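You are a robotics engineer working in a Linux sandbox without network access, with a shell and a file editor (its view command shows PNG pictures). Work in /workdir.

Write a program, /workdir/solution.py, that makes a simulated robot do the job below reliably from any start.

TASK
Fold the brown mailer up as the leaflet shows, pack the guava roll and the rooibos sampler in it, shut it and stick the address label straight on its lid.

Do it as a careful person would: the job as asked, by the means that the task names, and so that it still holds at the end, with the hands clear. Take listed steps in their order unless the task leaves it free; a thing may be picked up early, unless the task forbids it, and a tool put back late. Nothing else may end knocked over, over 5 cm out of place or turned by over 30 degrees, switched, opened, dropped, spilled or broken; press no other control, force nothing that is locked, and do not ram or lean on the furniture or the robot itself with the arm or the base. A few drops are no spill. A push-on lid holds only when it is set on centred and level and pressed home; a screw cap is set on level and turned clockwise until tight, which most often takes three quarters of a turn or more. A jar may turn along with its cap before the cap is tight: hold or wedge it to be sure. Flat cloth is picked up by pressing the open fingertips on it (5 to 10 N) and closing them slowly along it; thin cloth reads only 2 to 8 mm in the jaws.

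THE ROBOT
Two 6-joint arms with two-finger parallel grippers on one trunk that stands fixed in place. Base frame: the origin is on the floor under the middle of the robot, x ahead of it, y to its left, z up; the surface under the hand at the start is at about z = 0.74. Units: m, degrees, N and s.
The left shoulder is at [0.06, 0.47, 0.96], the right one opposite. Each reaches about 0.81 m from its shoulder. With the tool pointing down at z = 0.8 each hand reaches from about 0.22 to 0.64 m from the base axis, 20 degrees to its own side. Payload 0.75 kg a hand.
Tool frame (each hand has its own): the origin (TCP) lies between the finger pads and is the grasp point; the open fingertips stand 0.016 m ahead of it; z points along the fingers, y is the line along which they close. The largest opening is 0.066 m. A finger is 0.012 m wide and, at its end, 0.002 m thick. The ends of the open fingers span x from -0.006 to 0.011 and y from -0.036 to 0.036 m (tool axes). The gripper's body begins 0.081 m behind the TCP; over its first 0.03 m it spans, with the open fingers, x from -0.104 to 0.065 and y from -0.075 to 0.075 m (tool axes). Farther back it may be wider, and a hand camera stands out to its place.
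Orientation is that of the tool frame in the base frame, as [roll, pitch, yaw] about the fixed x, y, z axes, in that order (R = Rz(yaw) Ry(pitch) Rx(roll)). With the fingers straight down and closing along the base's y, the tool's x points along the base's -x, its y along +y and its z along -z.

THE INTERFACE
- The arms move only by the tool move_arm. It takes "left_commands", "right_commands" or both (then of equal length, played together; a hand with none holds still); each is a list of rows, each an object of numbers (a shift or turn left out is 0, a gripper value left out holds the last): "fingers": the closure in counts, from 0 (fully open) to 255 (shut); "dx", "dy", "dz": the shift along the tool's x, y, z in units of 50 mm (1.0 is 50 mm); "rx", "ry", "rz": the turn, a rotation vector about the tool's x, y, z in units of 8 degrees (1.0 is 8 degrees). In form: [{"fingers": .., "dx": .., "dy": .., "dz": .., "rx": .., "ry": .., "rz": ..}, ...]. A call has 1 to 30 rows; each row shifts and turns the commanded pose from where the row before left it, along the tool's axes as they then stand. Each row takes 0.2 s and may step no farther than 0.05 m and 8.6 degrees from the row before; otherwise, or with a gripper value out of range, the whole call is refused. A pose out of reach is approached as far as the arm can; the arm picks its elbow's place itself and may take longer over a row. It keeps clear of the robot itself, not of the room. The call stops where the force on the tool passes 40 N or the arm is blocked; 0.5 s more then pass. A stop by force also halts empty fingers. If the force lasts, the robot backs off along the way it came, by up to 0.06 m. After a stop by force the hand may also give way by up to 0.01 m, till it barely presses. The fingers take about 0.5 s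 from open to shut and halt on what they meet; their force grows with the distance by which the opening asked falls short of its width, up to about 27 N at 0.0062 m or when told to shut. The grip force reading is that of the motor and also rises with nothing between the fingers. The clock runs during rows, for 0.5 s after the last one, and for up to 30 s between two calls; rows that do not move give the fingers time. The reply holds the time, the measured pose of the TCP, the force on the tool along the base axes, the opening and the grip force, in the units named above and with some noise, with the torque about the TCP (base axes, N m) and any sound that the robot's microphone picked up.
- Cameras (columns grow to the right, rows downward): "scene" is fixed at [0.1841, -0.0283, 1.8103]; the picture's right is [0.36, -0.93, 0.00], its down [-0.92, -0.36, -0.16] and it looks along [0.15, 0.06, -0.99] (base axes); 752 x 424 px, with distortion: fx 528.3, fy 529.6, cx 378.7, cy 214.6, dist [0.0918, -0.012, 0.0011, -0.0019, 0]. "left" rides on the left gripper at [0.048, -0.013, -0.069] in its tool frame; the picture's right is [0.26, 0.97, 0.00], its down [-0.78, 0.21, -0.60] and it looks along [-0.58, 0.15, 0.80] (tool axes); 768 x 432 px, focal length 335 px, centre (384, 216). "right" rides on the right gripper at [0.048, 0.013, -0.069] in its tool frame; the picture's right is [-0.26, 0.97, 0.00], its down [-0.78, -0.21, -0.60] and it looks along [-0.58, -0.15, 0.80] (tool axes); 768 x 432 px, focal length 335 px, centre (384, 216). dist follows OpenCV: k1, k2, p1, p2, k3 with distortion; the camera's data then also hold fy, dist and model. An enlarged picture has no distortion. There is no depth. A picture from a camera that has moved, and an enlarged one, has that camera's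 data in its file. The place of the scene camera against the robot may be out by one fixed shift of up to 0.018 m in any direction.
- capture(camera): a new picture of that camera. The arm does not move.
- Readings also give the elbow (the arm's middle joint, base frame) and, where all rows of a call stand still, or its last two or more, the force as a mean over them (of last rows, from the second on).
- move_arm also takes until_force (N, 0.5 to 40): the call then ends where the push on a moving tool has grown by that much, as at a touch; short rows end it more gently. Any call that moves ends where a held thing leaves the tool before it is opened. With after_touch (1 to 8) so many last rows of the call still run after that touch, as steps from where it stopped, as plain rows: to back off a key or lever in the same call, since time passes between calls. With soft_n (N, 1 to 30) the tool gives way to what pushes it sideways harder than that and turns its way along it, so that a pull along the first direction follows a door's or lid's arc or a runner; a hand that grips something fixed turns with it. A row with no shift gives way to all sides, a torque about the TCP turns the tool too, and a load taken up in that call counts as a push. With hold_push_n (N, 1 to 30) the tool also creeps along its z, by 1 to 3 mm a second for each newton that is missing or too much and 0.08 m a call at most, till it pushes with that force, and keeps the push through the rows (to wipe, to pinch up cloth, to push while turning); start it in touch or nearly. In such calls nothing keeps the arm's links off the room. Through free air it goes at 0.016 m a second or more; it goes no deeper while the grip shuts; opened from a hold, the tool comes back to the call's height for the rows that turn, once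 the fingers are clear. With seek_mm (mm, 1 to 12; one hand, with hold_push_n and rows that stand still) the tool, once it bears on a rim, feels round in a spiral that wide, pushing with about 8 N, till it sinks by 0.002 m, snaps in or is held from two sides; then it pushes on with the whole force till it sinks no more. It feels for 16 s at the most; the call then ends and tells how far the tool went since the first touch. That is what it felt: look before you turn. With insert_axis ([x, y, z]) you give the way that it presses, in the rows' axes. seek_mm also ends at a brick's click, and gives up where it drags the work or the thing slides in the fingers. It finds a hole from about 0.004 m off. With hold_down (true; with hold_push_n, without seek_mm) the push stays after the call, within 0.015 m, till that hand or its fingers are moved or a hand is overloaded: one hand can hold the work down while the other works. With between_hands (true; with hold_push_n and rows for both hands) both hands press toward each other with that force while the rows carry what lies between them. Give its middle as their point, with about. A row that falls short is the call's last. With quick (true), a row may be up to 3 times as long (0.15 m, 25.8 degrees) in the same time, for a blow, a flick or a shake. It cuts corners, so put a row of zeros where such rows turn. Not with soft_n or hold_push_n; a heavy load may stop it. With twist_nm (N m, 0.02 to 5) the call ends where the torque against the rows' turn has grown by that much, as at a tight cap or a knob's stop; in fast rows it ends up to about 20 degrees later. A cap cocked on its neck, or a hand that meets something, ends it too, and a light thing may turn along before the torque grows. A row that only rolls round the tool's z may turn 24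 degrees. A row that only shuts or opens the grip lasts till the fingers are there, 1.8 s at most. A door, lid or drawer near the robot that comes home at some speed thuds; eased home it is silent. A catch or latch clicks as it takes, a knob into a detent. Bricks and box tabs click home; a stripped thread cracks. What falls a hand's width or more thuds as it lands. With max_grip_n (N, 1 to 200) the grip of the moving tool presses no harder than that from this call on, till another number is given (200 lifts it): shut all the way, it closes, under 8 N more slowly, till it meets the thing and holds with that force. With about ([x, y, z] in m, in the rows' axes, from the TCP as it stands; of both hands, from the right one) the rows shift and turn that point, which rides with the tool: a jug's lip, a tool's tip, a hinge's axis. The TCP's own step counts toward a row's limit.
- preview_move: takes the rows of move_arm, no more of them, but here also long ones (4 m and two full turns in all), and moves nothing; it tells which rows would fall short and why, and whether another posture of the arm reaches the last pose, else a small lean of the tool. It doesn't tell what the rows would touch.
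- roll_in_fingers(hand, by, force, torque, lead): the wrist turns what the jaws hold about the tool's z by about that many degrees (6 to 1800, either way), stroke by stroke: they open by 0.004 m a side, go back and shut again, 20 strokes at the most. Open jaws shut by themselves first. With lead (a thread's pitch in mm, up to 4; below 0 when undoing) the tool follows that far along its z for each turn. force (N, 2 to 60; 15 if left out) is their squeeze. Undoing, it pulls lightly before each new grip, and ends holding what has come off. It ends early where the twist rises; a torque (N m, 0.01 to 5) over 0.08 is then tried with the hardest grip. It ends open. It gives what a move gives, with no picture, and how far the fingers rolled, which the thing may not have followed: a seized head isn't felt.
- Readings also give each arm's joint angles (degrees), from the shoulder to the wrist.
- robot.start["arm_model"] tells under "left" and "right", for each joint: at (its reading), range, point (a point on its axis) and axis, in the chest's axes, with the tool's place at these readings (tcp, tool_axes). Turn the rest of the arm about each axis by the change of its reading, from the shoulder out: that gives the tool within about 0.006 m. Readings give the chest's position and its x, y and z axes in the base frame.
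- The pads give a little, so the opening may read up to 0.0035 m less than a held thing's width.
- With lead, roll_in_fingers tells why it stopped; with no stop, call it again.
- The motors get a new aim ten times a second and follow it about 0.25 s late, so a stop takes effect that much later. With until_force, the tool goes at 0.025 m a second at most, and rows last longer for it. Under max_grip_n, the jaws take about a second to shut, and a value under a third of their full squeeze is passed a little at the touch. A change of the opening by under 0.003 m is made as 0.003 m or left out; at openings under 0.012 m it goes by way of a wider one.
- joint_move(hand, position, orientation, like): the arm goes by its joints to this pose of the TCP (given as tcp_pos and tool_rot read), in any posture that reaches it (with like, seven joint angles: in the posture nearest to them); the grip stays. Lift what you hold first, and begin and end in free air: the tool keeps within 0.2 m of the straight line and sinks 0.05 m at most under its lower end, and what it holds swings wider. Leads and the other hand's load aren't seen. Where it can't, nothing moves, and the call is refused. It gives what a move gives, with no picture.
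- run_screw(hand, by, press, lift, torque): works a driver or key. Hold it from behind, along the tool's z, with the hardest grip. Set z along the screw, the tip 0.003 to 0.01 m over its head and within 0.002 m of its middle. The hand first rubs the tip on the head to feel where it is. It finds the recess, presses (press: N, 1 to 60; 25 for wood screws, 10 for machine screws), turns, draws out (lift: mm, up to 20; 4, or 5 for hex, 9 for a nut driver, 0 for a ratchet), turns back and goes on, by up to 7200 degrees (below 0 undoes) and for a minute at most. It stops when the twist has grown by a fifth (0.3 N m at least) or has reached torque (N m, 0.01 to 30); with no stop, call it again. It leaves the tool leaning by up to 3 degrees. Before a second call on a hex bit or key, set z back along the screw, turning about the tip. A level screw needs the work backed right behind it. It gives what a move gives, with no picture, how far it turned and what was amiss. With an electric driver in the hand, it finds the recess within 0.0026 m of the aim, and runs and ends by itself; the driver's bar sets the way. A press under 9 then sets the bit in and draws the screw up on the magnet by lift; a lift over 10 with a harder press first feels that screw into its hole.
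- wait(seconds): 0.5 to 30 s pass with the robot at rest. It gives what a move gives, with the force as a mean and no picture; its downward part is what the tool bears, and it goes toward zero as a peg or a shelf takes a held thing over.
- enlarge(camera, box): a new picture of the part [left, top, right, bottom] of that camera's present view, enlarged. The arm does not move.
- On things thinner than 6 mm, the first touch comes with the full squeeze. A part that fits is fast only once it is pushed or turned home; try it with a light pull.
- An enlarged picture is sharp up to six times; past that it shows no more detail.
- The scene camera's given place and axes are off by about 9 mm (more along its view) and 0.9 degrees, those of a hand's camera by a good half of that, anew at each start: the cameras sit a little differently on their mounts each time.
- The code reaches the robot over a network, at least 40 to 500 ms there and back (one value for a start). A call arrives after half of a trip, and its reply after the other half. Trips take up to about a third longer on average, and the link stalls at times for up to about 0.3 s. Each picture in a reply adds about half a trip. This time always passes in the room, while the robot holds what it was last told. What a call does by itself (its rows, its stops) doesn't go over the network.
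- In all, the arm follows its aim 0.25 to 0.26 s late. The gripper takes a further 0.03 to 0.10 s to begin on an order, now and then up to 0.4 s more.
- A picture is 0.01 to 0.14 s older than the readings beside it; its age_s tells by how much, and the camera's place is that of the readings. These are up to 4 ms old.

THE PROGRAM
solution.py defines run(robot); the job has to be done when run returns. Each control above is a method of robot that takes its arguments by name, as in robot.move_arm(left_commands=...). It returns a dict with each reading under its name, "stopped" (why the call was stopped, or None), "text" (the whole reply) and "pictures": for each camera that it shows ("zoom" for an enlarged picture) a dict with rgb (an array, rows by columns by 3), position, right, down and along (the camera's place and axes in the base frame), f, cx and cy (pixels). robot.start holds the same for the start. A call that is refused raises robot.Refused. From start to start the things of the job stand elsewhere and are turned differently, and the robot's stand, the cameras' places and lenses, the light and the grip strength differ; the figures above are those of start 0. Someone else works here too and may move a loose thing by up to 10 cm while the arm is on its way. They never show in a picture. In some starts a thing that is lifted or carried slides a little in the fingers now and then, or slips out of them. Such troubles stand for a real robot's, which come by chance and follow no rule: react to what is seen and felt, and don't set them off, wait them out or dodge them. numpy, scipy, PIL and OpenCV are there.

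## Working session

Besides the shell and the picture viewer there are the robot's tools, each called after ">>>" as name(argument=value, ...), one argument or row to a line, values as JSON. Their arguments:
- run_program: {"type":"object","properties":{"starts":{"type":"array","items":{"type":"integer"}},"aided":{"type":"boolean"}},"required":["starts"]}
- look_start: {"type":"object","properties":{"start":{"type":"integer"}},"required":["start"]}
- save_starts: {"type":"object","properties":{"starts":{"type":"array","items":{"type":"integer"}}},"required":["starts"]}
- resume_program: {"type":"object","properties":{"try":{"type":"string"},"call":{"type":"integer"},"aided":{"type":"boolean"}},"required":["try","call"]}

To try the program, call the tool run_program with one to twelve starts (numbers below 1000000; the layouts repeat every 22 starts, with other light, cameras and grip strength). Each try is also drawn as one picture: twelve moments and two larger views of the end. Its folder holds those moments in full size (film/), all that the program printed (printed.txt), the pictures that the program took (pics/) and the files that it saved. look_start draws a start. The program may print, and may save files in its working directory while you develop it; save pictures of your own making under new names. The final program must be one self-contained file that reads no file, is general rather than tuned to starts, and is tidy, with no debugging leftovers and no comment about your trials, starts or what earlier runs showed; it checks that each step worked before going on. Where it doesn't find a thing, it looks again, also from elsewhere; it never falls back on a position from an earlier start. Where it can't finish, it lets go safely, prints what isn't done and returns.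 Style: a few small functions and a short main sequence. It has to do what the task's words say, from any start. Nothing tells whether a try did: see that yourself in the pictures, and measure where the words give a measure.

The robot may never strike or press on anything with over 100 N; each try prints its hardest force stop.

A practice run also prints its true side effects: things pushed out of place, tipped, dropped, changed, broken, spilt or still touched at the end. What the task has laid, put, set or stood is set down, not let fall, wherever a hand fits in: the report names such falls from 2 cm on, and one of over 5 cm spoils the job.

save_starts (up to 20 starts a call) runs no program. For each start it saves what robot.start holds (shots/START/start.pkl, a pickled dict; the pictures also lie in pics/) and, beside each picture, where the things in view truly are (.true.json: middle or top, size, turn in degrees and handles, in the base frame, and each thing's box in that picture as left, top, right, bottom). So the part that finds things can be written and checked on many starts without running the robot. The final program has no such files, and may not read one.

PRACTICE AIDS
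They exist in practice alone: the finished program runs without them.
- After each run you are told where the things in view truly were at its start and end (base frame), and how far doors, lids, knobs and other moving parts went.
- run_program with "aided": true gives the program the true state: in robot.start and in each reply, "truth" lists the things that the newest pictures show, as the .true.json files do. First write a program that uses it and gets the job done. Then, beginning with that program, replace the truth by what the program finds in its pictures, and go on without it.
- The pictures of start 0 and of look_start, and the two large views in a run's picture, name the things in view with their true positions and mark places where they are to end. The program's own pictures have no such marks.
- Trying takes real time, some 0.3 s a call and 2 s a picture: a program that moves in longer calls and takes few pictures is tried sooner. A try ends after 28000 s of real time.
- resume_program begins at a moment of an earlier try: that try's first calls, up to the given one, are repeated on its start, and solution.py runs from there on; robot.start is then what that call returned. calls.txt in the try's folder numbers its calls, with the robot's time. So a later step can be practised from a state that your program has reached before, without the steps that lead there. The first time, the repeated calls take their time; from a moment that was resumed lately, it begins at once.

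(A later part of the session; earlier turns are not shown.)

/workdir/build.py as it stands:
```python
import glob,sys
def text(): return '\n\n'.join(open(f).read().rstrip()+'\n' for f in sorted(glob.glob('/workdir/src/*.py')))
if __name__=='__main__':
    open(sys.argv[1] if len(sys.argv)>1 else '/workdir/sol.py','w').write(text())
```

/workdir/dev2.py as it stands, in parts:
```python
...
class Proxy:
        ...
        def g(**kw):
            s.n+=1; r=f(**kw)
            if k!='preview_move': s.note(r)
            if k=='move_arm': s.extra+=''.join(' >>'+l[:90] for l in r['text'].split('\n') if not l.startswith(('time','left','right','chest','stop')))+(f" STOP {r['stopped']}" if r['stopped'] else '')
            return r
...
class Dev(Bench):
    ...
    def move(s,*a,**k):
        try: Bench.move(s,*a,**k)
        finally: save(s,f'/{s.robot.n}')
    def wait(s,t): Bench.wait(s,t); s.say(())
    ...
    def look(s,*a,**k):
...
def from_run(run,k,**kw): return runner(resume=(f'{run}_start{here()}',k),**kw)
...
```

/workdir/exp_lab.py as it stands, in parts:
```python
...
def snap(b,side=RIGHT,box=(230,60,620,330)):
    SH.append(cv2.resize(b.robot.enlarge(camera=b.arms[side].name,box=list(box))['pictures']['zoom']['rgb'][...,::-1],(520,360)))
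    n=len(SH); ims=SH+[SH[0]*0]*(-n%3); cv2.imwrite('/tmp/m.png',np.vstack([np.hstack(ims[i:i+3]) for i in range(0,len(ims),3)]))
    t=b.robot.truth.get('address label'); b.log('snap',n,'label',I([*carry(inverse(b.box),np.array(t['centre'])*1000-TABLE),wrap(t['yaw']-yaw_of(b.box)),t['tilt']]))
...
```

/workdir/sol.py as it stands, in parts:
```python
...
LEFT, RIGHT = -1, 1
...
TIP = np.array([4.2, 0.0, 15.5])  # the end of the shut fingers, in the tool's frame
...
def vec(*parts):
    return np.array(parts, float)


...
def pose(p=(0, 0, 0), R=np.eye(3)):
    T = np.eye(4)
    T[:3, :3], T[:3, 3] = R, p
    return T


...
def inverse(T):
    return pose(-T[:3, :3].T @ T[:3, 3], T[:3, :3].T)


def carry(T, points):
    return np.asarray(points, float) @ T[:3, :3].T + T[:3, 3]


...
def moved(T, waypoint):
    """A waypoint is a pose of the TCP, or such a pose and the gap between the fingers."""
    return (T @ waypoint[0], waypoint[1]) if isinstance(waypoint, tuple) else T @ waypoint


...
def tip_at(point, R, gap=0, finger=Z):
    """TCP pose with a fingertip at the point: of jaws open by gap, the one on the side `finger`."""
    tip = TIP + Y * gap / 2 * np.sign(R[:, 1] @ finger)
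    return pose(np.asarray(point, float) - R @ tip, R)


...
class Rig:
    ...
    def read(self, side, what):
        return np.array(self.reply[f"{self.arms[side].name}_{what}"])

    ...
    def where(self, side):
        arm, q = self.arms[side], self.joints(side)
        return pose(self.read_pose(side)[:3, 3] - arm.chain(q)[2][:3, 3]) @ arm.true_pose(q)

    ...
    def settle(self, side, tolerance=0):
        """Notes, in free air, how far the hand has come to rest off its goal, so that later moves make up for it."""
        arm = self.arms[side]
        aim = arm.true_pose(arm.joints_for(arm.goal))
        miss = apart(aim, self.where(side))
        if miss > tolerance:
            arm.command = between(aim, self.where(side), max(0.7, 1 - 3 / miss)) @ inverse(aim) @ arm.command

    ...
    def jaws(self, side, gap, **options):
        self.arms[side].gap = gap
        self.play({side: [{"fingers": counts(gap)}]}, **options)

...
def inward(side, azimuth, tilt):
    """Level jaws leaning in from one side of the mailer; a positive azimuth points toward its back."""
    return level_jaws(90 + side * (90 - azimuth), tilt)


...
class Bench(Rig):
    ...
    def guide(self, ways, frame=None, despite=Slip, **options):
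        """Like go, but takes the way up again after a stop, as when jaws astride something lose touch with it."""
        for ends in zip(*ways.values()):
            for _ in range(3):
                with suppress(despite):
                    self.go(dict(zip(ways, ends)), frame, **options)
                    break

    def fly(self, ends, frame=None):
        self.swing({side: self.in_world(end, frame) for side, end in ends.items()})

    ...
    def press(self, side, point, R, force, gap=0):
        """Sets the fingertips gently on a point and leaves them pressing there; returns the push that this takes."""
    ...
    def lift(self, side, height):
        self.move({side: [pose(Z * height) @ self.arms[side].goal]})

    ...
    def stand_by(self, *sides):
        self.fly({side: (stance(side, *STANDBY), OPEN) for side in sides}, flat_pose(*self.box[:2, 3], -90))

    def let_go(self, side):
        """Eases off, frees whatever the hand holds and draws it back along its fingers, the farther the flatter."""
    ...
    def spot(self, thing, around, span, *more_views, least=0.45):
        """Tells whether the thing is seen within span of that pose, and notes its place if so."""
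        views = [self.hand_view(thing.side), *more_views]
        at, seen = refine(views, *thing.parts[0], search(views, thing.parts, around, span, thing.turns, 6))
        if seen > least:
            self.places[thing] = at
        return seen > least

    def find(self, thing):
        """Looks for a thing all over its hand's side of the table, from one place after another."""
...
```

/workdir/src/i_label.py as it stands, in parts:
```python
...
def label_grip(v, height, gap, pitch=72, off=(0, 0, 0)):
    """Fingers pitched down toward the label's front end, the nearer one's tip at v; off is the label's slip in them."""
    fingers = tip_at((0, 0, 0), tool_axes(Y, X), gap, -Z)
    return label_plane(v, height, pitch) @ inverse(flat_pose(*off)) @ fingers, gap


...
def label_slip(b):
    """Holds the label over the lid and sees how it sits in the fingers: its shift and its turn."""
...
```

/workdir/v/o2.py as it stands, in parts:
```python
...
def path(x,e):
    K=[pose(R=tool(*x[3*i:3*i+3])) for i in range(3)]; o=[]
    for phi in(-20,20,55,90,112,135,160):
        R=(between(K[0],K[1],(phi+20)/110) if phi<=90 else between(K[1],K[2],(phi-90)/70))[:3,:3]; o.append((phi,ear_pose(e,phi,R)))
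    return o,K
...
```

>>> resume_program(
  try="082_start278",
  call=884,
  aided=true,
)

```text
start 278: the program ran to its end; ended at 1150 s after 104 calls; force stops 0; side effects: none; picture: runs/092_start278/film.png
truly, at the start (base frame, m): brown mailer middle [0.355, -0.089, 0.741], turned -128.0 degrees; guava roll middle [0.528, 0.188, 0.748], turned 79.0 degrees; brown mailer inside top [0.358, -0.092, 0.743], turned -128.0 degrees; rooibos sampler middle [0.403, 0.193, 0.749], turned -127.0 degrees; address label middle [0.418, -0.438, 0.815], turned -86.0 degrees; brown mailer left front ear middle [0.359, 0.054, 0.741], turned to -0.0 degrees (shut 90.0, open 0.0); brown mailer left outer wall middle [0.431, 0.008, 0.741], turned to -0.0 degrees (shut 90.0, open 0.0); brown mailer left wall top middle [0.451, 0.034, 0.741], turned to 0.0 degrees (shut 90.0, open 0.0); brown mailer left inner wall middle [0.471, 0.059, 0.741], turned to 0.0 degrees (shut 90.0, open 0.0); brown mailer front wall middle [0.288, -0.036, 0.741], turned to 0.0 degrees (shut 90.0, open 0.0); brown mailer right outer wall middle [0.279, -0.186, 0.741], turned to -0.0 degrees (shut 90.0, open 0.0); brown mailer right wall top middle [0.259, -0.212, 0.741], turned to 0.0 degrees (shut 90.0, open 0.0); brown mailer right back ear middle [0.351, -0.232, 0.741], turned to 0.0 degrees (shut 90.0, open 0.0); brown mailer right front ear middle [0.218, -0.127, 0.741], turned to -0.0 degrees (shut 90.0, open 0.0); brown mailer right inner wall middle [0.239, -0.237, 0.741], turned to 0.0 degrees (shut 90.0, open 0.0); brown mailer back wall middle [0.423, -0.142, 0.741], turned to -0.0 degrees (shut 90.0, open 0.0)
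truly, at the end (base frame, m): brown mailer middle [0.403, 0.018, 0.741], turned -91.0 degrees; address label middle [0.404, 0.016, 0.81], turned -91.0 degrees; brown mailer left wall top middle [0.404, 0.108, 0.801], turned to 83.2 degrees (shut 90.0, open 0.0); brown mailer right wall top middle [0.402, -0.073, 0.801], turned to 90.1 degrees (shut 90.0, open 0.0); brown mailer left outer wall middle [0.404, 0.111, 0.771], turned to 89.6 degrees (shut 90.0, open 0.0); brown mailer left lid wing middle [0.401, 0.095, 0.787], turned to 103.2 degrees (shut 90.0, open 0.0); brown mailer left front ear middle [0.372, 0.108, 0.77], turned to 89.5 degrees (shut 90.0, open 0.0); brown mailer left inner wall middle [0.404, 0.104, 0.772], turned to 96.1 degrees (shut 90.0, open 0.0); brown mailer right outer wall middle [0.402, -0.076, 0.771], turned to 89.5 degrees (shut 90.0, open 0.0); brown mailer right lid wing middle [0.399, -0.059, 0.787], turned to 103.2 degrees (shut 90.0, open 0.0); brown mailer right front ear middle [0.37, -0.072, 0.77], turned to 89.5 degrees (shut 90.0, open 0.0); brown mailer right inner wall middle [0.402, -0.069, 0.772], turned to 89.2 degrees (shut 90.0, open 0.0); white plug middle [0.355, 0.423, 0.746], turned 174.0 degrees; label feeder middle [0.46, -0.435, 0.777], turned -86.0 degrees; blue plug middle [0.288, 0.459, 0.746], turned 174.0 degrees; brown mailer lid middle [0.404, 0.018, 0.808], turned to 81.0 degrees (shut 90.0, open 0.0)
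truly, parts that move: brown mailer left front ear turns from 90 (shut) to 0 (open) degrees: -0 at the start, -0 to 89.5 on the way, 89.5 at the end; brown mailer left outer wall turns from 90 (shut) to 0 (open) degrees: -0 at the start, -0 to 89.6 on the way, 89.6 at the end; brown mailer left wall top turns from 90 (shut) to 0 (open) degrees: 0 at the start, 0 to 83.2 on the way, 83.2 at the end; brown mailer left inner wall turns from 90 (shut) to 0 (open) degrees: 0 at the start, 0 to 96.1 on the way, 96.1 at the end; brown mailer front wall turns from 90 (shut) to 0 (open) degrees: 0 at the start, 0 to 89.4 on the way, 89.4 at the end; brown mailer right outer wall turns from 90 (shut) to 0 (open) degrees: -0 at the start, -0 to 89.5 on the way, 89.5 at the end; brown mailer right wall top turns from 90 (shut) to 0 (open) degrees: 0 at the start, 0 to 90.1 on the way, 90.1 at the end; brown mailer right back ear turns from 90 (shut) to 0 (open) degrees: 0 at the start, 0 to 0 on the way, 0 at the end
915 Trying to stick the label on: the fingers do not have the label
DONE
```

```bash
cd /workdir; grep -v "dab:\|press:" runs/092_start278/trace.txt | cut -c1-110 | sed -n 7,24p
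```

```text
893 peel_labe:1614 R(453,4,83)e(-3,-2,-2)F(-0,3,5)g66.0 
894 guide:777 R(454,7,71)e(-1,0,1)F(1,3,5)g66.0 
895 guide:777 R(454,13,70)e(-1,-1,-1)F(2,-9,1)g66.0 
896 guide:777 R(453,21,85)e(-1,-1,-0)F(1,-4,-8)g66.0 
897 guide:777 R(453,24,89)e(-1,-2,-1)F(-1,-2,-9)g66.0 
898 guide:777 R(455,0,82)e(-1,1,0)F(-1,10,-3)g13.3 
899 peel_labe:1618 R(454,0,82)e(-2,1,-0)F(-3,11,-4)g0.0 
900 guide:777 R(453,5,111)e(-2,0,-1)F(-1,-2,-9)g0.0 
901 guide:777 R(453,28,159)e(-0,-0,-1)F(0,-1,-8)g0.0 
903 label_sli:1635 R(2,-17,135)e(2,3,-0)F(16,-4,4)g0.0 
904 label_sli:1638 L(-116,23,176)e(-6,-2,-14)F(-12,-13,-3)g66.0 
905 label_sli:1639 R(-2,-19,125)e(-2,1,-0)F(8,-2,3)g0.0 
908 label_sli:1638 L(-136,61,166)e(-1,1,-4)F(-12,-15,-2)g66.0 B(1,-1,1,-0) 
909 label_sli:1639 R(-2,-19,125)e(-2,1,-0)F(6,-2,4)g0.0 B(1,-1,1,-0) 
912 label_sli:1638 L(-139,-19,199)e(1,1,-1)F(12,13,2)g66.0 B(1,-1,1,-0) 
913 label_sli:1639 R(-2,-19,125)e(-2,1,-0)F(7,-2,4)g0.0 B(1,-1,1,-0) 
915 SLIP None true (454,34,75,4,1)
915 !! Trying to stick the label on: the fingers do not have the label
```

```bash
cd /workdir && sed -n '25,$p' runs/092_start278/trace.txt | cut -c1-125 | awk '$1>925' | grep -v "stand_by" | cut -c1-118 | awk '$1<946 || $1>962'
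```

```text
927 stick_lab:1672 LOOK [-0.5  1.1  0. ] 0.98 wallb=91 lid=85 wingL=103 wallf=89 outerL=89 innerL=121 outerR=88 innerR
928 find:927 R(421,-157,268)e(1,0,-2)F(-5,8,3)g65.8 
930 find:928 SPOT addre True (433,-434,-87) true (431,-437,75,-87,1)
931 peel_labe:1610 R(490,23,141)e(-1,-3,-4)F(-1,3,5)g65.8 
932 peel_labe:1611 SPOT addre True (434,-435,-87) true (431,-437,75,-87,1)
933 peel_labe:1614 R(452,21,84)e(-1,1,-1)F(1,2,5)g65.8 
934 guide:777 R(452,21,70)e(-1,1,0)F(-0,3,4)g65.8 
935 guide:777 R(451,27,70)e(-1,-1,-0)F(1,-10,3)g65.8 
936 guide:777 R(452,35,85)e(-0,-0,-0)F(-1,-2,-9)g65.8 
937 guide:777 R(452,39,91)e(0,-1,1)F(-1,-3,-9)g65.8 
938 guide:777 R(452,14,82)e(-1,0,0)F(-3,11,-4)g12.9 
939 peel_labe:1618 R(454,13,82)e(1,-0,0)F(-1,12,-0)g0.0 
940 guide:777 R(452,19,111)e(-1,-1,-1)F(-1,-1,-9)g0.0 
941 guide:777 R(453,42,160)e(1,-0,-0)F(-0,-2,-9)g0.0 
943 label_sli:1635 R(2,-19,133)e(2,1,-2)F(16,-3,3)g0.0 
944 label_sli:1638 L(-109,24,189)e(1,-1,-1)F(-14,-14,-4)g66.0 
945 label_sli:1639 R(-2,-19,127)e(-2,1,2)F(1,-1,4)g0.0 
963 lay_label:1667 LOOK [1.2 0.7 0.4] 1.0 wallb=90 lid=89 wingL=103 wallf=90 outerL=91 innerL=127 outerR=90 innerR=122
964 stick_lab:1678 R(110,-33,118)e(0,2,-2)F(-1,3,4)g0.0 
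965 press:789 R(58,-34,70)e(-2,1,-0)F(6,-6,5)g0.0 
966 press:791 R(57,-32,65)e(-3,3,3)F(-1,-1,4)g0.0 
967 press:797 R(60,-31,61)e(-0,4,-1)F(-2,2,12)g0.0 
968 dab:1651 L(-2,4,69)e(-2,2,-1)F(12,14,-5)g0.0 
969 dab:1652 L(-1,3,63)e(-1,1,3)F(-14,-13,14)g0.0 
970 dab:1651 L(1,-7,69)e(1,1,-1)F(12,13,-5)g0.0 
971 dab:1652 L(-0,-8,63)e(-0,-0,3)F(-9,-8,15)g0.0 
972 dab:1651 L(1,-18,68)e(1,0,-2)F(11,13,-5)g0.0 
973 dab:1652 L(0,-19,62)e(0,-1,2)F(-6,-4,14)g0.0 
974 dab:1651 L(2,-27,69)e(2,-0,-1)F(11,12,-6)g0.0 
975 dab:1652 L(-0,-28,62)e(-0,-1,2)F(-12,-10,14)g0.0 
976 dab:1651 L(1,-35,70)e(1,1,0)F(12,12,-6)g0.0 
977 dab:1652 L(2,-35,62)e(2,1,2)F(-5,-4,11)g0.0 
978 let_go:829 L(2,-35,61)e(2,1,1)F(-5,-4,8)g0.0 
979 let_go:833 L(-48,-27,128)e(-0,0,-2)F(10,11,-5)g0.0 
981 let_go:829 R(60,-31,62)e(-0,4,-0)F(-2,2,4)g0.0 
982 let_go:833 R(134,-34,122)e(2,1,-1)F(-8,9,-5)g0.0 Lid=81 Tuck=97 
986 expect_sh:1536 LOOK [-0.9  0.5 -0.2] 0.98 wallb=90 lid=97 wingL=103 wallf=89 outerL=90 innerL=131 outerR=88 innerR
988 stick_lab:1685 SPOT addre True (407,16,-91) true (404,16,70,-91,8)
```

```bash
cd /workdir && cat v/lid_stats.py; python v/lid_stats.py 077 082 | cut -c1-260
```

```text
import glob,pickle,sys,re,os
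sys.path.insert(0,'/workdir'); os.chdir('/tmp')
from dev2 import *
for d in sorted(sum([glob.glob(f'/workdir/runs/{r}_*') for r in sys.argv[1:]],[])):
    if not os.path.exists(d+'/ck14.pkl'): continue
    last={}
    for f in sorted(glob.glob(d+'/looks/*.pkl')):
        if int(f[-8:-4])<560: continue
        L=pickle.load(open(f,'rb')); tr=L['truth']; m=tr['brown mailer']; B=inverse(flat_pose(*np.array(m['centre'][:2])*1000,m['yaw']))
        for k in('guava roll','rooibos sampler'):
            t=tr.get(k)
            if t and t['n']>=L['n']-2: last[k]=I([*carry(B,np.array(t['centre'])*1000-TABLE),(t['yaw']-m['yaw']+90)%180-90,t['tilt']])
    g=lambda k:tr.get('brown mailer '+k,{}).get('now')
    print(d[-12:],*last.values(),'lid',g('lid'),'flap',g('tuck flap'),'fw',g('front wall'),'bw',g('back wall'),'iw',g('left inner wall'),g('right inner wall'))
077_start236 (1,9,11,1,0) (-1,13,29,1,0) lid 91.1 flap 88.6 fw 89.2 bw 91.3 iw 95.0 89.2
077_start237 (0,11,11,0,0) (1,15,29,2,0) lid 91.2 flap 88.3 fw 89.5 bw 90.9 iw 90.5 89.3
077_start238 (3,11,11,2,0) (-0,11,29,2,0) lid 91.2 flap 88.3 fw 89.4 bw 91.0 iw 95.9 90.4
077_start240 (-0,10,11,0,0) (-2,12,29,1,0) lid 91.0 flap 88.6 fw 89.4 bw 91.0 iw 93.5 89.6
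077_start241 (-0,11,11,-1,0) (-3,16,29,-2,0) lid 91.3 flap 88.2 fw 89.4 bw 91.1 iw 96.1 89.4
077_start242 (-3,10,11,0,0) (1,13,29,2,0) lid 91.1 flap 88.5 fw 89.4 bw 91.1 iw 93.3 89.7
077_start243 (1,12,11,0,0) (1,12,29,2,0) lid 91.1 flap 88.6 fw 89.1 bw 91.3 iw 93.2 91.0
077_start244 (2,10,11,2,0) (-2,12,29,1,0) lid 82.1 flap 96.5 fw 89.4 bw 90.9 iw 91.9 90.5
077_start245 (1,14,11,0,0) (3,19,29,0,0) lid 80.4 flap 97.6 fw 89.4 bw 91.0 iw 95.7 89.0
077_start246 (0,10,11,0,0) (-2,13,29,0,0) lid 80.8 flap 97.4 fw 89.4 bw 90.9 iw 96.0 88.7
082_start264 (-2,10,11,0,0) (-2,14,29,1,0) lid 90.2 flap 89.4 fw 89.4 bw 91.0 iw 93.8 92.1
082_start265 (1,10,11,1,0) (-1,13,29,2,0) lid 91.5 flap 88.1 fw 89.5 bw 90.9 iw 92.0 89.8
082_start269 (-7,11,11,3,0) (-9,14,29,3,0) lid 91.3 flap 88.3 fw 89.3 bw 91.1 iw 92.7 97.9
082_start270 (-2,11,11,0,0) (1,11,29,0,0) lid 90.4 flap 89.2 fw 89.4 bw 91.0 iw 92.5 89.9
082_start275 (-1,10,11,0,0) (2,13,29,1,0) lid 90.4 flap 89.2 fw 89.4 bw 91.0 iw 93.3 89.1
082_start276 (-7,13,11,1,0) (-6,17,29,2,0) lid 90.9 flap 88.7 fw 89.1 bw 91.3 iw 93.1 87.6
082_start277 (-3,11,11,1,0) (-4,14,29,2,0) lid 91.5 flap 88.1 fw 89.5 bw 90.9 iw 93.4 89.6
082_start278 (1,10,11,0,0) (-2,11,29,2,0) lid 91.1 flap 88.6 fw 89.1 bw 91.3 iw 96.1 89.2
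082_start282 (-3,5,11,-1,0) (-7,7,29,-2,0) lid 84.8 flap 94.4 fw 89.2 bw 91.2 iw 93.8 88.9
082_start283 (-1,10,11,1,0) (2,11,29,1,0) lid 90.2 flap 89.4 fw 89.4 bw 91.0 iw 95.2 89.3
```

```bash
cd /workdir && cat > exp_lid.py <<'E'
import sys; sys.path.insert(0,'/workdir')
from dev2 import *
import dev2; dev2.PREVIEW=False
def st(b,side=RIGHT):
    tr=b.robot.truth; g=lambda k:tr['brown mailer '+k]
    p=carry(inverse(b.box)@b.where(side),TIP)
    return f"{g('lid')['now']}{'?' if g('lid')['n']<b.robot.n else ''}/{g('front wall')['now']}/{g('back wall')['now']}(z{p[2]:.0f} F{b.read(side,'wrist_force')[2]:.0f})"
def trial(b,name,p,tilt,force,how,az=0):
    R=inward(RIGHT,az,tilt); o=[]
    b.press(RIGHT,vec(*p,61),R,force); o.append(st(b)); arm=b.arms[RIGHT]
    b.move({RIGHT:[arm.goal]}); o.append(st(b))
    if how=='slow':
        for _ in range(3): b.move({RIGHT:[pose(2.5*Z)@arm.goal]},stride=.5); o.append(st(b))
    if how=='up': b.lift(RIGHT,40)
    else: b.move({RIGHT:[arm.goal@pose(-50*Z)]},stride=15)
    o.append(st(b)); b.wait(5); o.append(st(b)); print(name,p,tilt,force,how,*o)
E
cat > solution.py <<'E'
import sys; sys.path.insert(0,'/workdir')
from exp_lid import *
def f(b):
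    b.look(); b.robot.capture(camera='scene'); print(b.robot.seen); print(st(b))
    b.fly({RIGHT: (tip_at((110, -35, 120), inward(RIGHT, 0, 50)), 0)})
    for how in ('back','back','slow','slow','up','back'): trial(b,'A',(60,-35),50,12,how)
    for how in ('back','slow','up'): trial(b,'C',(0,-40),25,12,how)
    for how in ('back','slow','up'): trial(b,'D',(0,-40),25,22,how)
run=from_run('082',14,only=f)
E
```

```text
(no output)
```

>>> resume_program(
  try="082_start278",
  call=884,
  aided=true,
)

```text
start 278: the program ran to its end; ended at 1155 s after 97 calls; force stops 0; side effects: none; picture: runs/093_start278/film.png
truly, at the start (base frame, m): brown mailer middle [0.355, -0.089, 0.741], turned -128.0 degrees; guava roll middle [0.528, 0.188, 0.748], turned 79.0 degrees; brown mailer inside top [0.358, -0.092, 0.743], turned -128.0 degrees; rooibos sampler middle [0.403, 0.193, 0.749], turned -127.0 degrees; address label middle [0.418, -0.438, 0.815], turned -86.0 degrees; brown mailer left front ear middle [0.359, 0.054, 0.741], turned to -0.0 degrees (shut 90.0, open 0.0); brown mailer left outer wall middle [0.431, 0.008, 0.741], turned to -0.0 degrees (shut 90.0, open 0.0); brown mailer left wall top middle [0.451, 0.034, 0.741], turned to 0.0 degrees (shut 90.0, open 0.0); brown mailer left inner wall middle [0.471, 0.059, 0.741], turned to 0.0 degrees (shut 90.0, open 0.0); brown mailer front wall middle [0.288, -0.036, 0.741], turned to 0.0 degrees (shut 90.0, open 0.0); brown mailer right outer wall middle [0.279, -0.186, 0.741], turned to -0.0 degrees (shut 90.0, open 0.0); brown mailer right wall top middle [0.259, -0.212, 0.741], turned to 0.0 degrees (shut 90.0, open 0.0); brown mailer right back ear middle [0.351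, -0.232, 0.741], turned to 0.0 degrees (shut 90.0, open 0.0); brown mailer right front ear middle [0.218, -0.127, 0.741], turned to -0.0 degrees (shut 90.0, open 0.0); brown mailer right inner wall middle [0.239, -0.237, 0.741], turned to 0.0 degrees (shut 90.0, open 0.0); brown mailer back wall middle [0.423, -0.142, 0.741], turned to -0.0 degrees (shut 90.0, open 0.0)
truly, at the end (base frame, m): address label middle [0.418, -0.438, 0.815], turned -86.0 degrees; brown mailer lid middle [0.401, 0.014, 0.798], turned to 91.0 degrees (shut 90.0, open 0.0); brown mailer tuck flap middle [0.347, 0.015, 0.77], turned to 88.6 degrees (shut 90.0, open 0.0); brown mailer front wall middle [0.344, 0.015, 0.771], turned to 89.3 degrees (shut 90.0, open 0.0); brown mailer right wall top middle [0.4, -0.076, 0.801], turned to 90.1 degrees (shut 90.0, open 0.0); brown mailer left wall top middle [0.402, 0.105, 0.801], turned to 83.2 degrees (shut 90.0, open 0.0); brown mailer right lid wing middle [0.4, -0.063, 0.777], turned to 103.2 degrees (shut 90.0, open 0.0); brown mailer left lid wing middle [0.402, 0.091, 0.777], turned to 103.2 degrees (shut 90.0, open 0.0); brown mailer right inner wall middle [0.4, -0.072, 0.772], turned to 89.2 degrees (shut 90.0, open 0.0); brown mailer left front ear middle [0.37, 0.105, 0.77], turned to 89.5 degrees (shut 90.0, open 0.0); brown mailer back wall middle [0.457, 0.014, 0.771], turned to 91.2 degrees (shut 90.0, open 0.0); brown mailer left inner wall middle [0.402, 0.101, 0.772], turned to 96.1 degrees (shut 90.0, open 0.0); brown mailer right outer wall middle [0.4, -0.079, 0.771], turned to 89.5 degrees (shut 90.0, open 0.0); brown mailer left outer wall middle [0.402, 0.108, 0.771], turned to 89.6 degrees (shut 90.0, open 0.0);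 white plug middle [0.355, 0.423, 0.746], turned 174.0 degrees; blue plug middle [0.288, 0.459, 0.746], turned 174.0 degrees
truly, parts that move: brown mailer left front ear turns from 90 (shut) to 0 (open) degrees: -0 at the start, -0 to 89.5 on the way, 89.5 at the end; brown mailer left outer wall turns from 90 (shut) to 0 (open) degrees: -0 at the start, -0 to 89.6 on the way, 89.6 at the end; brown mailer left wall top turns from 90 (shut) to 0 (open) degrees: 0 at the start, 0 to 83.2 on the way, 83.2 at the end; brown mailer left inner wall turns from 90 (shut) to 0 (open) degrees: 0 at the start, 0 to 96.1 on the way, 96.1 at the end; brown mailer front wall turns from 90 (shut) to 0 (open) degrees: 0 at the start, 0 to 89.3 on the way, 89.3 at the end; brown mailer right outer wall turns from 90 (shut) to 0 (open) degrees: -0 at the start, -0 to 89.5 on the way, 89.5 at the end; brown mailer right wall top turns from 90 (shut) to 0 (open) degrees: 0 at the start, 0 to 90.1 on the way, 90.1 at the end; brown mailer right back ear turns from 90 (shut) to 0 (open) degrees: 0 at the start, 0 to 0 on the way, 0 at the end
['address label', 'brown mailer left wall top', 'brown mailer right wall top', 'brown mailer left outer wall', 'brown mailer left inner wall', 'brown mailer right outer wall', 'brown mailer left lid wing', 'brown mailer right inner wall', 'brown mailer right lid wing', 'white plug', 'label feeder', 'blue plug', 'brown mailer lid', 'brown mailer front wall', 'brown mailer tuck flap', 'brown mailer back wall']
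91.1/89.1/91.3(z162 F-2)
A (60, -35) 50 12 back 91.1/89.1/91.3(z61 F12) 91.1/89.1/91.3(z62 F7) 91.1/89.1/91.3(z92 F-8) 91.1/89.1/91.3(z93 F-7)
A (60, -35) 50 12 back 91.2/89.1/91.3(z61 F12) 91.1/89.1/91.3(z61 F1) 91.1/89.1/91.3(z96 F-7) 91.1/89.1/91.3(z97 F-7)
A (60, -35) 50 12 slow 91.2/89.1/91.3(z62 F13) 91.1/89.1/91.3(z62 F3) 91.1/89.2/91.3(z66 F-7) 91.1/89.2/91.3(z66 F-8) 91.1/89.2/91.3(z70 F-8) 91.1/89.2/91.3(z101 F-7) 91.1/89.2/91.3(z101 F-7)
A (60, -35) 50 12 slow 91.2/89.2/91.3(z61 F12) 91.2/89.2/91.3(z61 F6) 91.1/89.2/91.3(z64 F-7) 91.1/89.2/91.3(z66 F-7) 91.1/89.2/91.3(z69 F-7) 91.1/89.2/91.3(z99 F-7) 91.1/89.2/91.3(z99 F-7)
A (60, -35) 50 12 up 91.2/89.2/91.3(z61 F11) 91.2/89.2/91.2(z61 F4) 91.1/89.2/91.2(z104 F-6) 91.1/89.2/91.2(z104 F-6)
A (60, -35) 50 12 back 91.2/89.2/91.2(z61 F12) 91.2/89.2/91.2(z62 F7) 91.2/89.2/91.2(z93 F-7) 91.2/89.2/91.2(z93 F-8)
C (0, -40) 25 12 back 91.2/89.2/91.3(z59 F9) 91.2/89.2/91.2(z59 F6) 91.0/89.2/91.2(z105 F-4) 91.0/89.2/91.2(z106 F-4)
C (0, -40) 25 12 slow 91.2/89.2/91.2(z59 F12) 91.2/89.2/91.2(z59 F5) 91.2/89.2/91.2(z60 F-7) 91.2/89.2/91.2(z66 F-6) 91.2/89.2/91.2(z69 F-8) 91.2/89.2/91.2(z115 F-3) 91.2/89.2/91.2(z115 F-4)
C (0, -40) 25 12 up 91.2/89.2/91.3(z59 F10) 91.2/89.2/91.2(z59 F2) 91.2/89.2/91.2(z102 F-6) 91.2/89.2/91.2(z103 F-7)
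D (0, -40) 25 22 back 91.1/89.1/91.3(z59 F22) 91.2/89.1/91.3(z59 F7) 91.1/89.2/91.2(z106 F-4) 91.1/89.2/91.2(z106 F-5)
D (0, -40) 25 22 slow 91.2/89.1/91.3(z59 F23) 91.1/89.1/91.3(z59 F4) 91.1/89.1/91.3(z60 F-6) 91.1/89.1/91.3(z66 F-8) 91.1/89.1/91.3(z71 F-6) 91.1/89.1/91.3(z116 F-4) 91.1/89.1/91.3(z115 F-4)
D (0, -40) 25 22 up 91.1/89.1/91.3(z59 F22) 91.2/89.2/91.2(z59 F8) 91.0/89.3/91.2(z103 F-7) 91.0/89.3/91.2(z103 F-7)
```

```bash
cd /workdir && cat > solution.py <<'E'
import sys; sys.path.insert(0,'/workdir')
from exp_lid import *
from exp_lab import snap
def f(b):
    b.look(); b.find(LABEL); at = b.places[LABEL]
    b.fly({RIGHT: moved(pose(40 * X), label_grip(-45, 135, OPEN))}, at)
    b.spot(LABEL, at, (30, 30)); at = b.places[LABEL]
    b.go({RIGHT: [label_grip(-48, 95, OPEN), label_grip(-48, 75, OPEN)]}, at, stride=10, rest=1)
    b.settle(RIGHT)
    for k,p in enumerate([(-48, 60, OPEN), (-40, 60, OPEN), (-33, 75, OPEN), (-29, 80, OPEN), (-30,80,35),(-30, 80, 13)]):
        b.guide({RIGHT: [label_grip(*p)]}, at, Stop, stride=1.8)
        if k>1: snap(b,box=(130,20,720,420))
    b.jaws(RIGHT,0); snap(b,box=(130,20,720,420))
    b.guide({RIGHT: [label_grip(-18, 112, 0)]}, at, Stop, stride=5); snap(b,box=(130,20,720,420))
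    b.guide({RIGHT: [label_grip(5, 160, 0)]}, at, Stop, stride=5)
    off=sol.label_slip(b); print('slip',off,st(b))
    for v,h in ((-16, 92), (-18,84),(-19, 78),(-20,72), (-21, 66)):
        b.go({RIGHT: [label_grip(v, h, 0, 26, off)]}, stride=3); print('lay',h,st(b))
    b.fly({LEFT: (tip_at((-40, 30, 110), DABBING), 0)}); print('fly',st(b))
    for v in (34,23,12): dab(b,[v]); print('dab',v,st(b,LEFT))
    b.go({RIGHT: label_grip(-21, 66, 16, 26, off)}, rest=1)
    b.guide({RIGHT: [label_grip(-45, 70, 16, 26, off), label_grip(-62, 85, 16, 26, off)]}, stride=3)
    b.lift(RIGHT, 70); b.stand_by(RIGHT)
    for v in (2, -8, -18, -27, -36):
        b.lift(LEFT,25); s=st(b,LEFT); dab(b,[v]); print('up',s,'dab',v,st(b,LEFT))
    b.let_go(LEFT); print('off',st(b,LEFT))
    b.fly({RIGHT: (tip_at((110, -35, 120), inward(RIGHT, 0, 50)), 0)})
    for how in ('back','back','slow','up'): trial(b,'A',(60,-35),50,12,how)
    for how in ('back','slow','up'): trial(b,'C',(0,-30),25,12,how)
run=from_run('082',14,only=f)
E
```

```text
(no output)
```

>>> resume_program(
  try="082_start278",
  call=884,
  aided=true,
)

```text
start 278: the program ran to its end; ended at 1178 s after 118 calls; force stops 0; side effects: none; picture: runs/094_start278/film.png
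truly, at the start (base frame, m): brown mailer middle [0.355, -0.089, 0.741], turned -128.0 degrees; guava roll middle [0.528, 0.188, 0.748], turned 79.0 degrees; brown mailer inside top [0.358, -0.092, 0.743], turned -128.0 degrees; rooibos sampler middle [0.403, 0.193, 0.749], turned -127.0 degrees; address label middle [0.418, -0.438, 0.815], turned -86.0 degrees; brown mailer left front ear middle [0.359, 0.054, 0.741], turned to -0.0 degrees (shut 90.0, open 0.0); brown mailer left outer wall middle [0.431, 0.008, 0.741], turned to -0.0 degrees (shut 90.0, open 0.0); brown mailer left wall top middle [0.451, 0.034, 0.741], turned to 0.0 degrees (shut 90.0, open 0.0); brown mailer left inner wall middle [0.471, 0.059, 0.741], turned to 0.0 degrees (shut 90.0, open 0.0); brown mailer front wall middle [0.288, -0.036, 0.741], turned to 0.0 degrees (shut 90.0, open 0.0); brown mailer right outer wall middle [0.279, -0.186, 0.741], turned to -0.0 degrees (shut 90.0, open 0.0); brown mailer right wall top middle [0.259, -0.212, 0.741], turned to 0.0 degrees (shut 90.0, open 0.0); brown mailer right back ear middle [0.351, -0.232, 0.741], turned to 0.0 degrees (shut 90.0, open 0.0); brown mailer right front ear middle [0.218, -0.127, 0.741], turned to -0.0 degrees (shut 90.0, open 0.0); brown mailer right inner wall middle [0.239, -0.237, 0.741], turned to 0.0 degrees (shut 90.0, open 0.0); brown mailer back wall middle [0.423, -0.142, 0.741], turned to -0.0 degrees (shut 90.0, open 0.0)
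truly, at the end (base frame, m): brown mailer middle [0.403, 0.017, 0.741], turned -91.0 degrees; address label middle [0.4, 0.015, 0.8], turned -91.0 degrees; brown mailer lid middle [0.403, 0.017, 0.798], turned to 91.2 degrees (shut 90.0, open 0.0); brown mailer tuck flap middle [0.349, 0.017, 0.77], turned to 88.3 degrees (shut 90.0, open 0.0); brown mailer front wall middle [0.346, 0.017, 0.771], turned to 89.3 degrees (shut 90.0, open 0.0); brown mailer right wall top middle [0.402, -0.074, 0.801], turned to 90.1 degrees (shut 90.0, open 0.0); brown mailer right lid wing middle [0.402, -0.061, 0.777], turned to 103.2 degrees (shut 90.0, open 0.0); brown mailer left wall top middle [0.404, 0.107, 0.801], turned to 83.2 degrees (shut 90.0, open 0.0); brown mailer left lid wing middle [0.404, 0.094, 0.777], turned to 103.2 degrees (shut 90.0, open 0.0); brown mailer right front ear middle [0.37, -0.073, 0.77], turned to 89.5 degrees (shut 90.0, open 0.0); brown mailer right inner wall middle [0.402, -0.07, 0.772], turned to 89.2 degrees (shut 90.0, open 0.0); brown mailer back wall middle [0.459, 0.016, 0.771], turned to 91.1 degrees (shut 90.0, open 0.0); brown mailer right outer wall middle [0.402, -0.077, 0.771], turned to 89.5 degrees (shut 90.0, open 0.0); brown mailer left inner wall middle [0.404, 0.103, 0.772], turned to 96.1 degrees (shut 90.0, open 0.0); brown mailer left front ear middle [0.372, 0.107, 0.77], turned to 89.5 degrees (shut 90.0, open 0.0); brown mailer left outer wall middle [0.404, 0.11, 0.771], turned to 89.6 degrees (shut 90.0, open 0.0)
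truly, parts that move: brown mailer left front ear turns from 90 (shut) to 0 (open) degrees: -0 at the start, -0 to 89.5 on the way, 89.5 at the end; brown mailer left outer wall turns from 90 (shut) to 0 (open) degrees: -0 at the start, -0 to 89.6 on the way, 89.6 at the end; brown mailer left wall top turns from 90 (shut) to 0 (open) degrees: 0 at the start, 0 to 83.2 on the way, 83.2 at the end; brown mailer left inner wall turns from 90 (shut) to 0 (open) degrees: 0 at the start, 0 to 96.1 on the way, 96.1 at the end; brown mailer front wall turns from 90 (shut) to 0 (open) degrees: 0 at the start, 0 to 89.4 on the way, 89.3 at the end; brown mailer right outer wall turns from 90 (shut) to 0 (open) degrees: -0 at the start, -0 to 89.5 on the way, 89.5 at the end; brown mailer right wall top turns from 90 (shut) to 0 (open) degrees: 0 at the start, 0 to 90.1 on the way, 90.1 at the end; brown mailer right back ear turns from 90 (shut) to 0 (open) degrees: 0 at the start, 0 to 0 on the way, 0 at the end
slip [ 1.7  8.8 -0.9] 91.1/89.1/91.3(z127 F4)
lay 92 91.0/89.1/91.3(z95 F4)
lay 84 90.9/89.1/91.3(z86 F4)
lay 78 90.7/89.1/91.3(z82 F3)
lay 72 90.5/89.1/91.2(z75 F5)
lay 66 86.6/89.2/91.2(z70 F6)
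fly 86.6/89.3/91.2(z70 F6)
dab 34 88.2/89.2/91.2(z66 F15)
dab 23 91.2/89.3/91.2(z64 F14)
dab 12 91.3/89.3/91.1(z64 F12)
up 91.3/89.4/91.1(z86 F-7) dab 2 91.5/89.4/90.9(z63 F13)
up 80.8/89.4/90.9(z85 F-6) dab -8 91.4/89.3/91.1(z63 F11)
up 80.7/89.3/91.0(z85 F-6) dab -18 91.4/89.3/91.1(z62 F11)
up 80.9/89.3/91.0(z85 F-7) dab -27 91.3/89.3/91.1(z62 F12)
up 91.3/89.3/91.1(z85 F-7) dab -36 91.3/89.3/91.1(z61 F12)
off 80.8/89.3/91.0(z156 F-2)
A (60, -35) 50 12 back 91.4/89.4/91.0(z61 F11) 91.4/89.4/91.0(z61 F3) 90.8/89.4/91.0(z94 F-7) 90.8/89.4/91.0(z94 F-7)
A (60, -35) 50 12 back 91.4/89.4/91.0(z61 F12) 91.4/89.4/91.0(z61 F2) 91.0/89.4/91.0(z93 F-7) 91.0/89.4/91.0(z93 F-7)
A (60, -35) 50 12 slow 91.4/89.4/91.0(z61 F10) 91.4/89.4/91.0(z62 F3) 91.2/89.4/91.0(z66 F-8) 91.2/89.4/91.0(z66 F-7) 91.2/89.4/91.0(z69 F-8) 91.2/89.4/91.0(z101 F-7) 91.2/89.4/91.0(z101 F-7)
A (60, -35) 50 12 up 91.4/89.4/91.0(z61 F12) 91.4/89.4/91.0(z62 F7) 91.3/89.4/91.0(z99 F-6) 91.3/89.4/91.0(z99 F-7)
C (0, -30) 25 12 back 91.4/89.4/91.1(z60 F13) 91.4/89.4/91.1(z60 F7) 91.2/89.3/91.1(z106 F-4) 91.2/89.3/91.1(z106 F-5)
C (0, -30) 25 12 slow 91.3/89.3/91.1(z60 F13) 91.3/89.3/91.1(z60 F3) 91.3/89.3/91.1(z60 F-7) 91.3/89.3/91.1(z68 F-6) 91.3/89.3/91.1(z69 F-7) 91.3/89.3/91.1(z115 F-3) 91.3/89.3/91.1(z115 F-4)
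C (0, -30) 25 12 up 91.3/89.3/91.1(z61 F13) 91.3/89.3/91.1(z61 F4) 91.2/89.3/91.1(z103 F-7) 91.2/89.3/91.1(z103 F-8)
```

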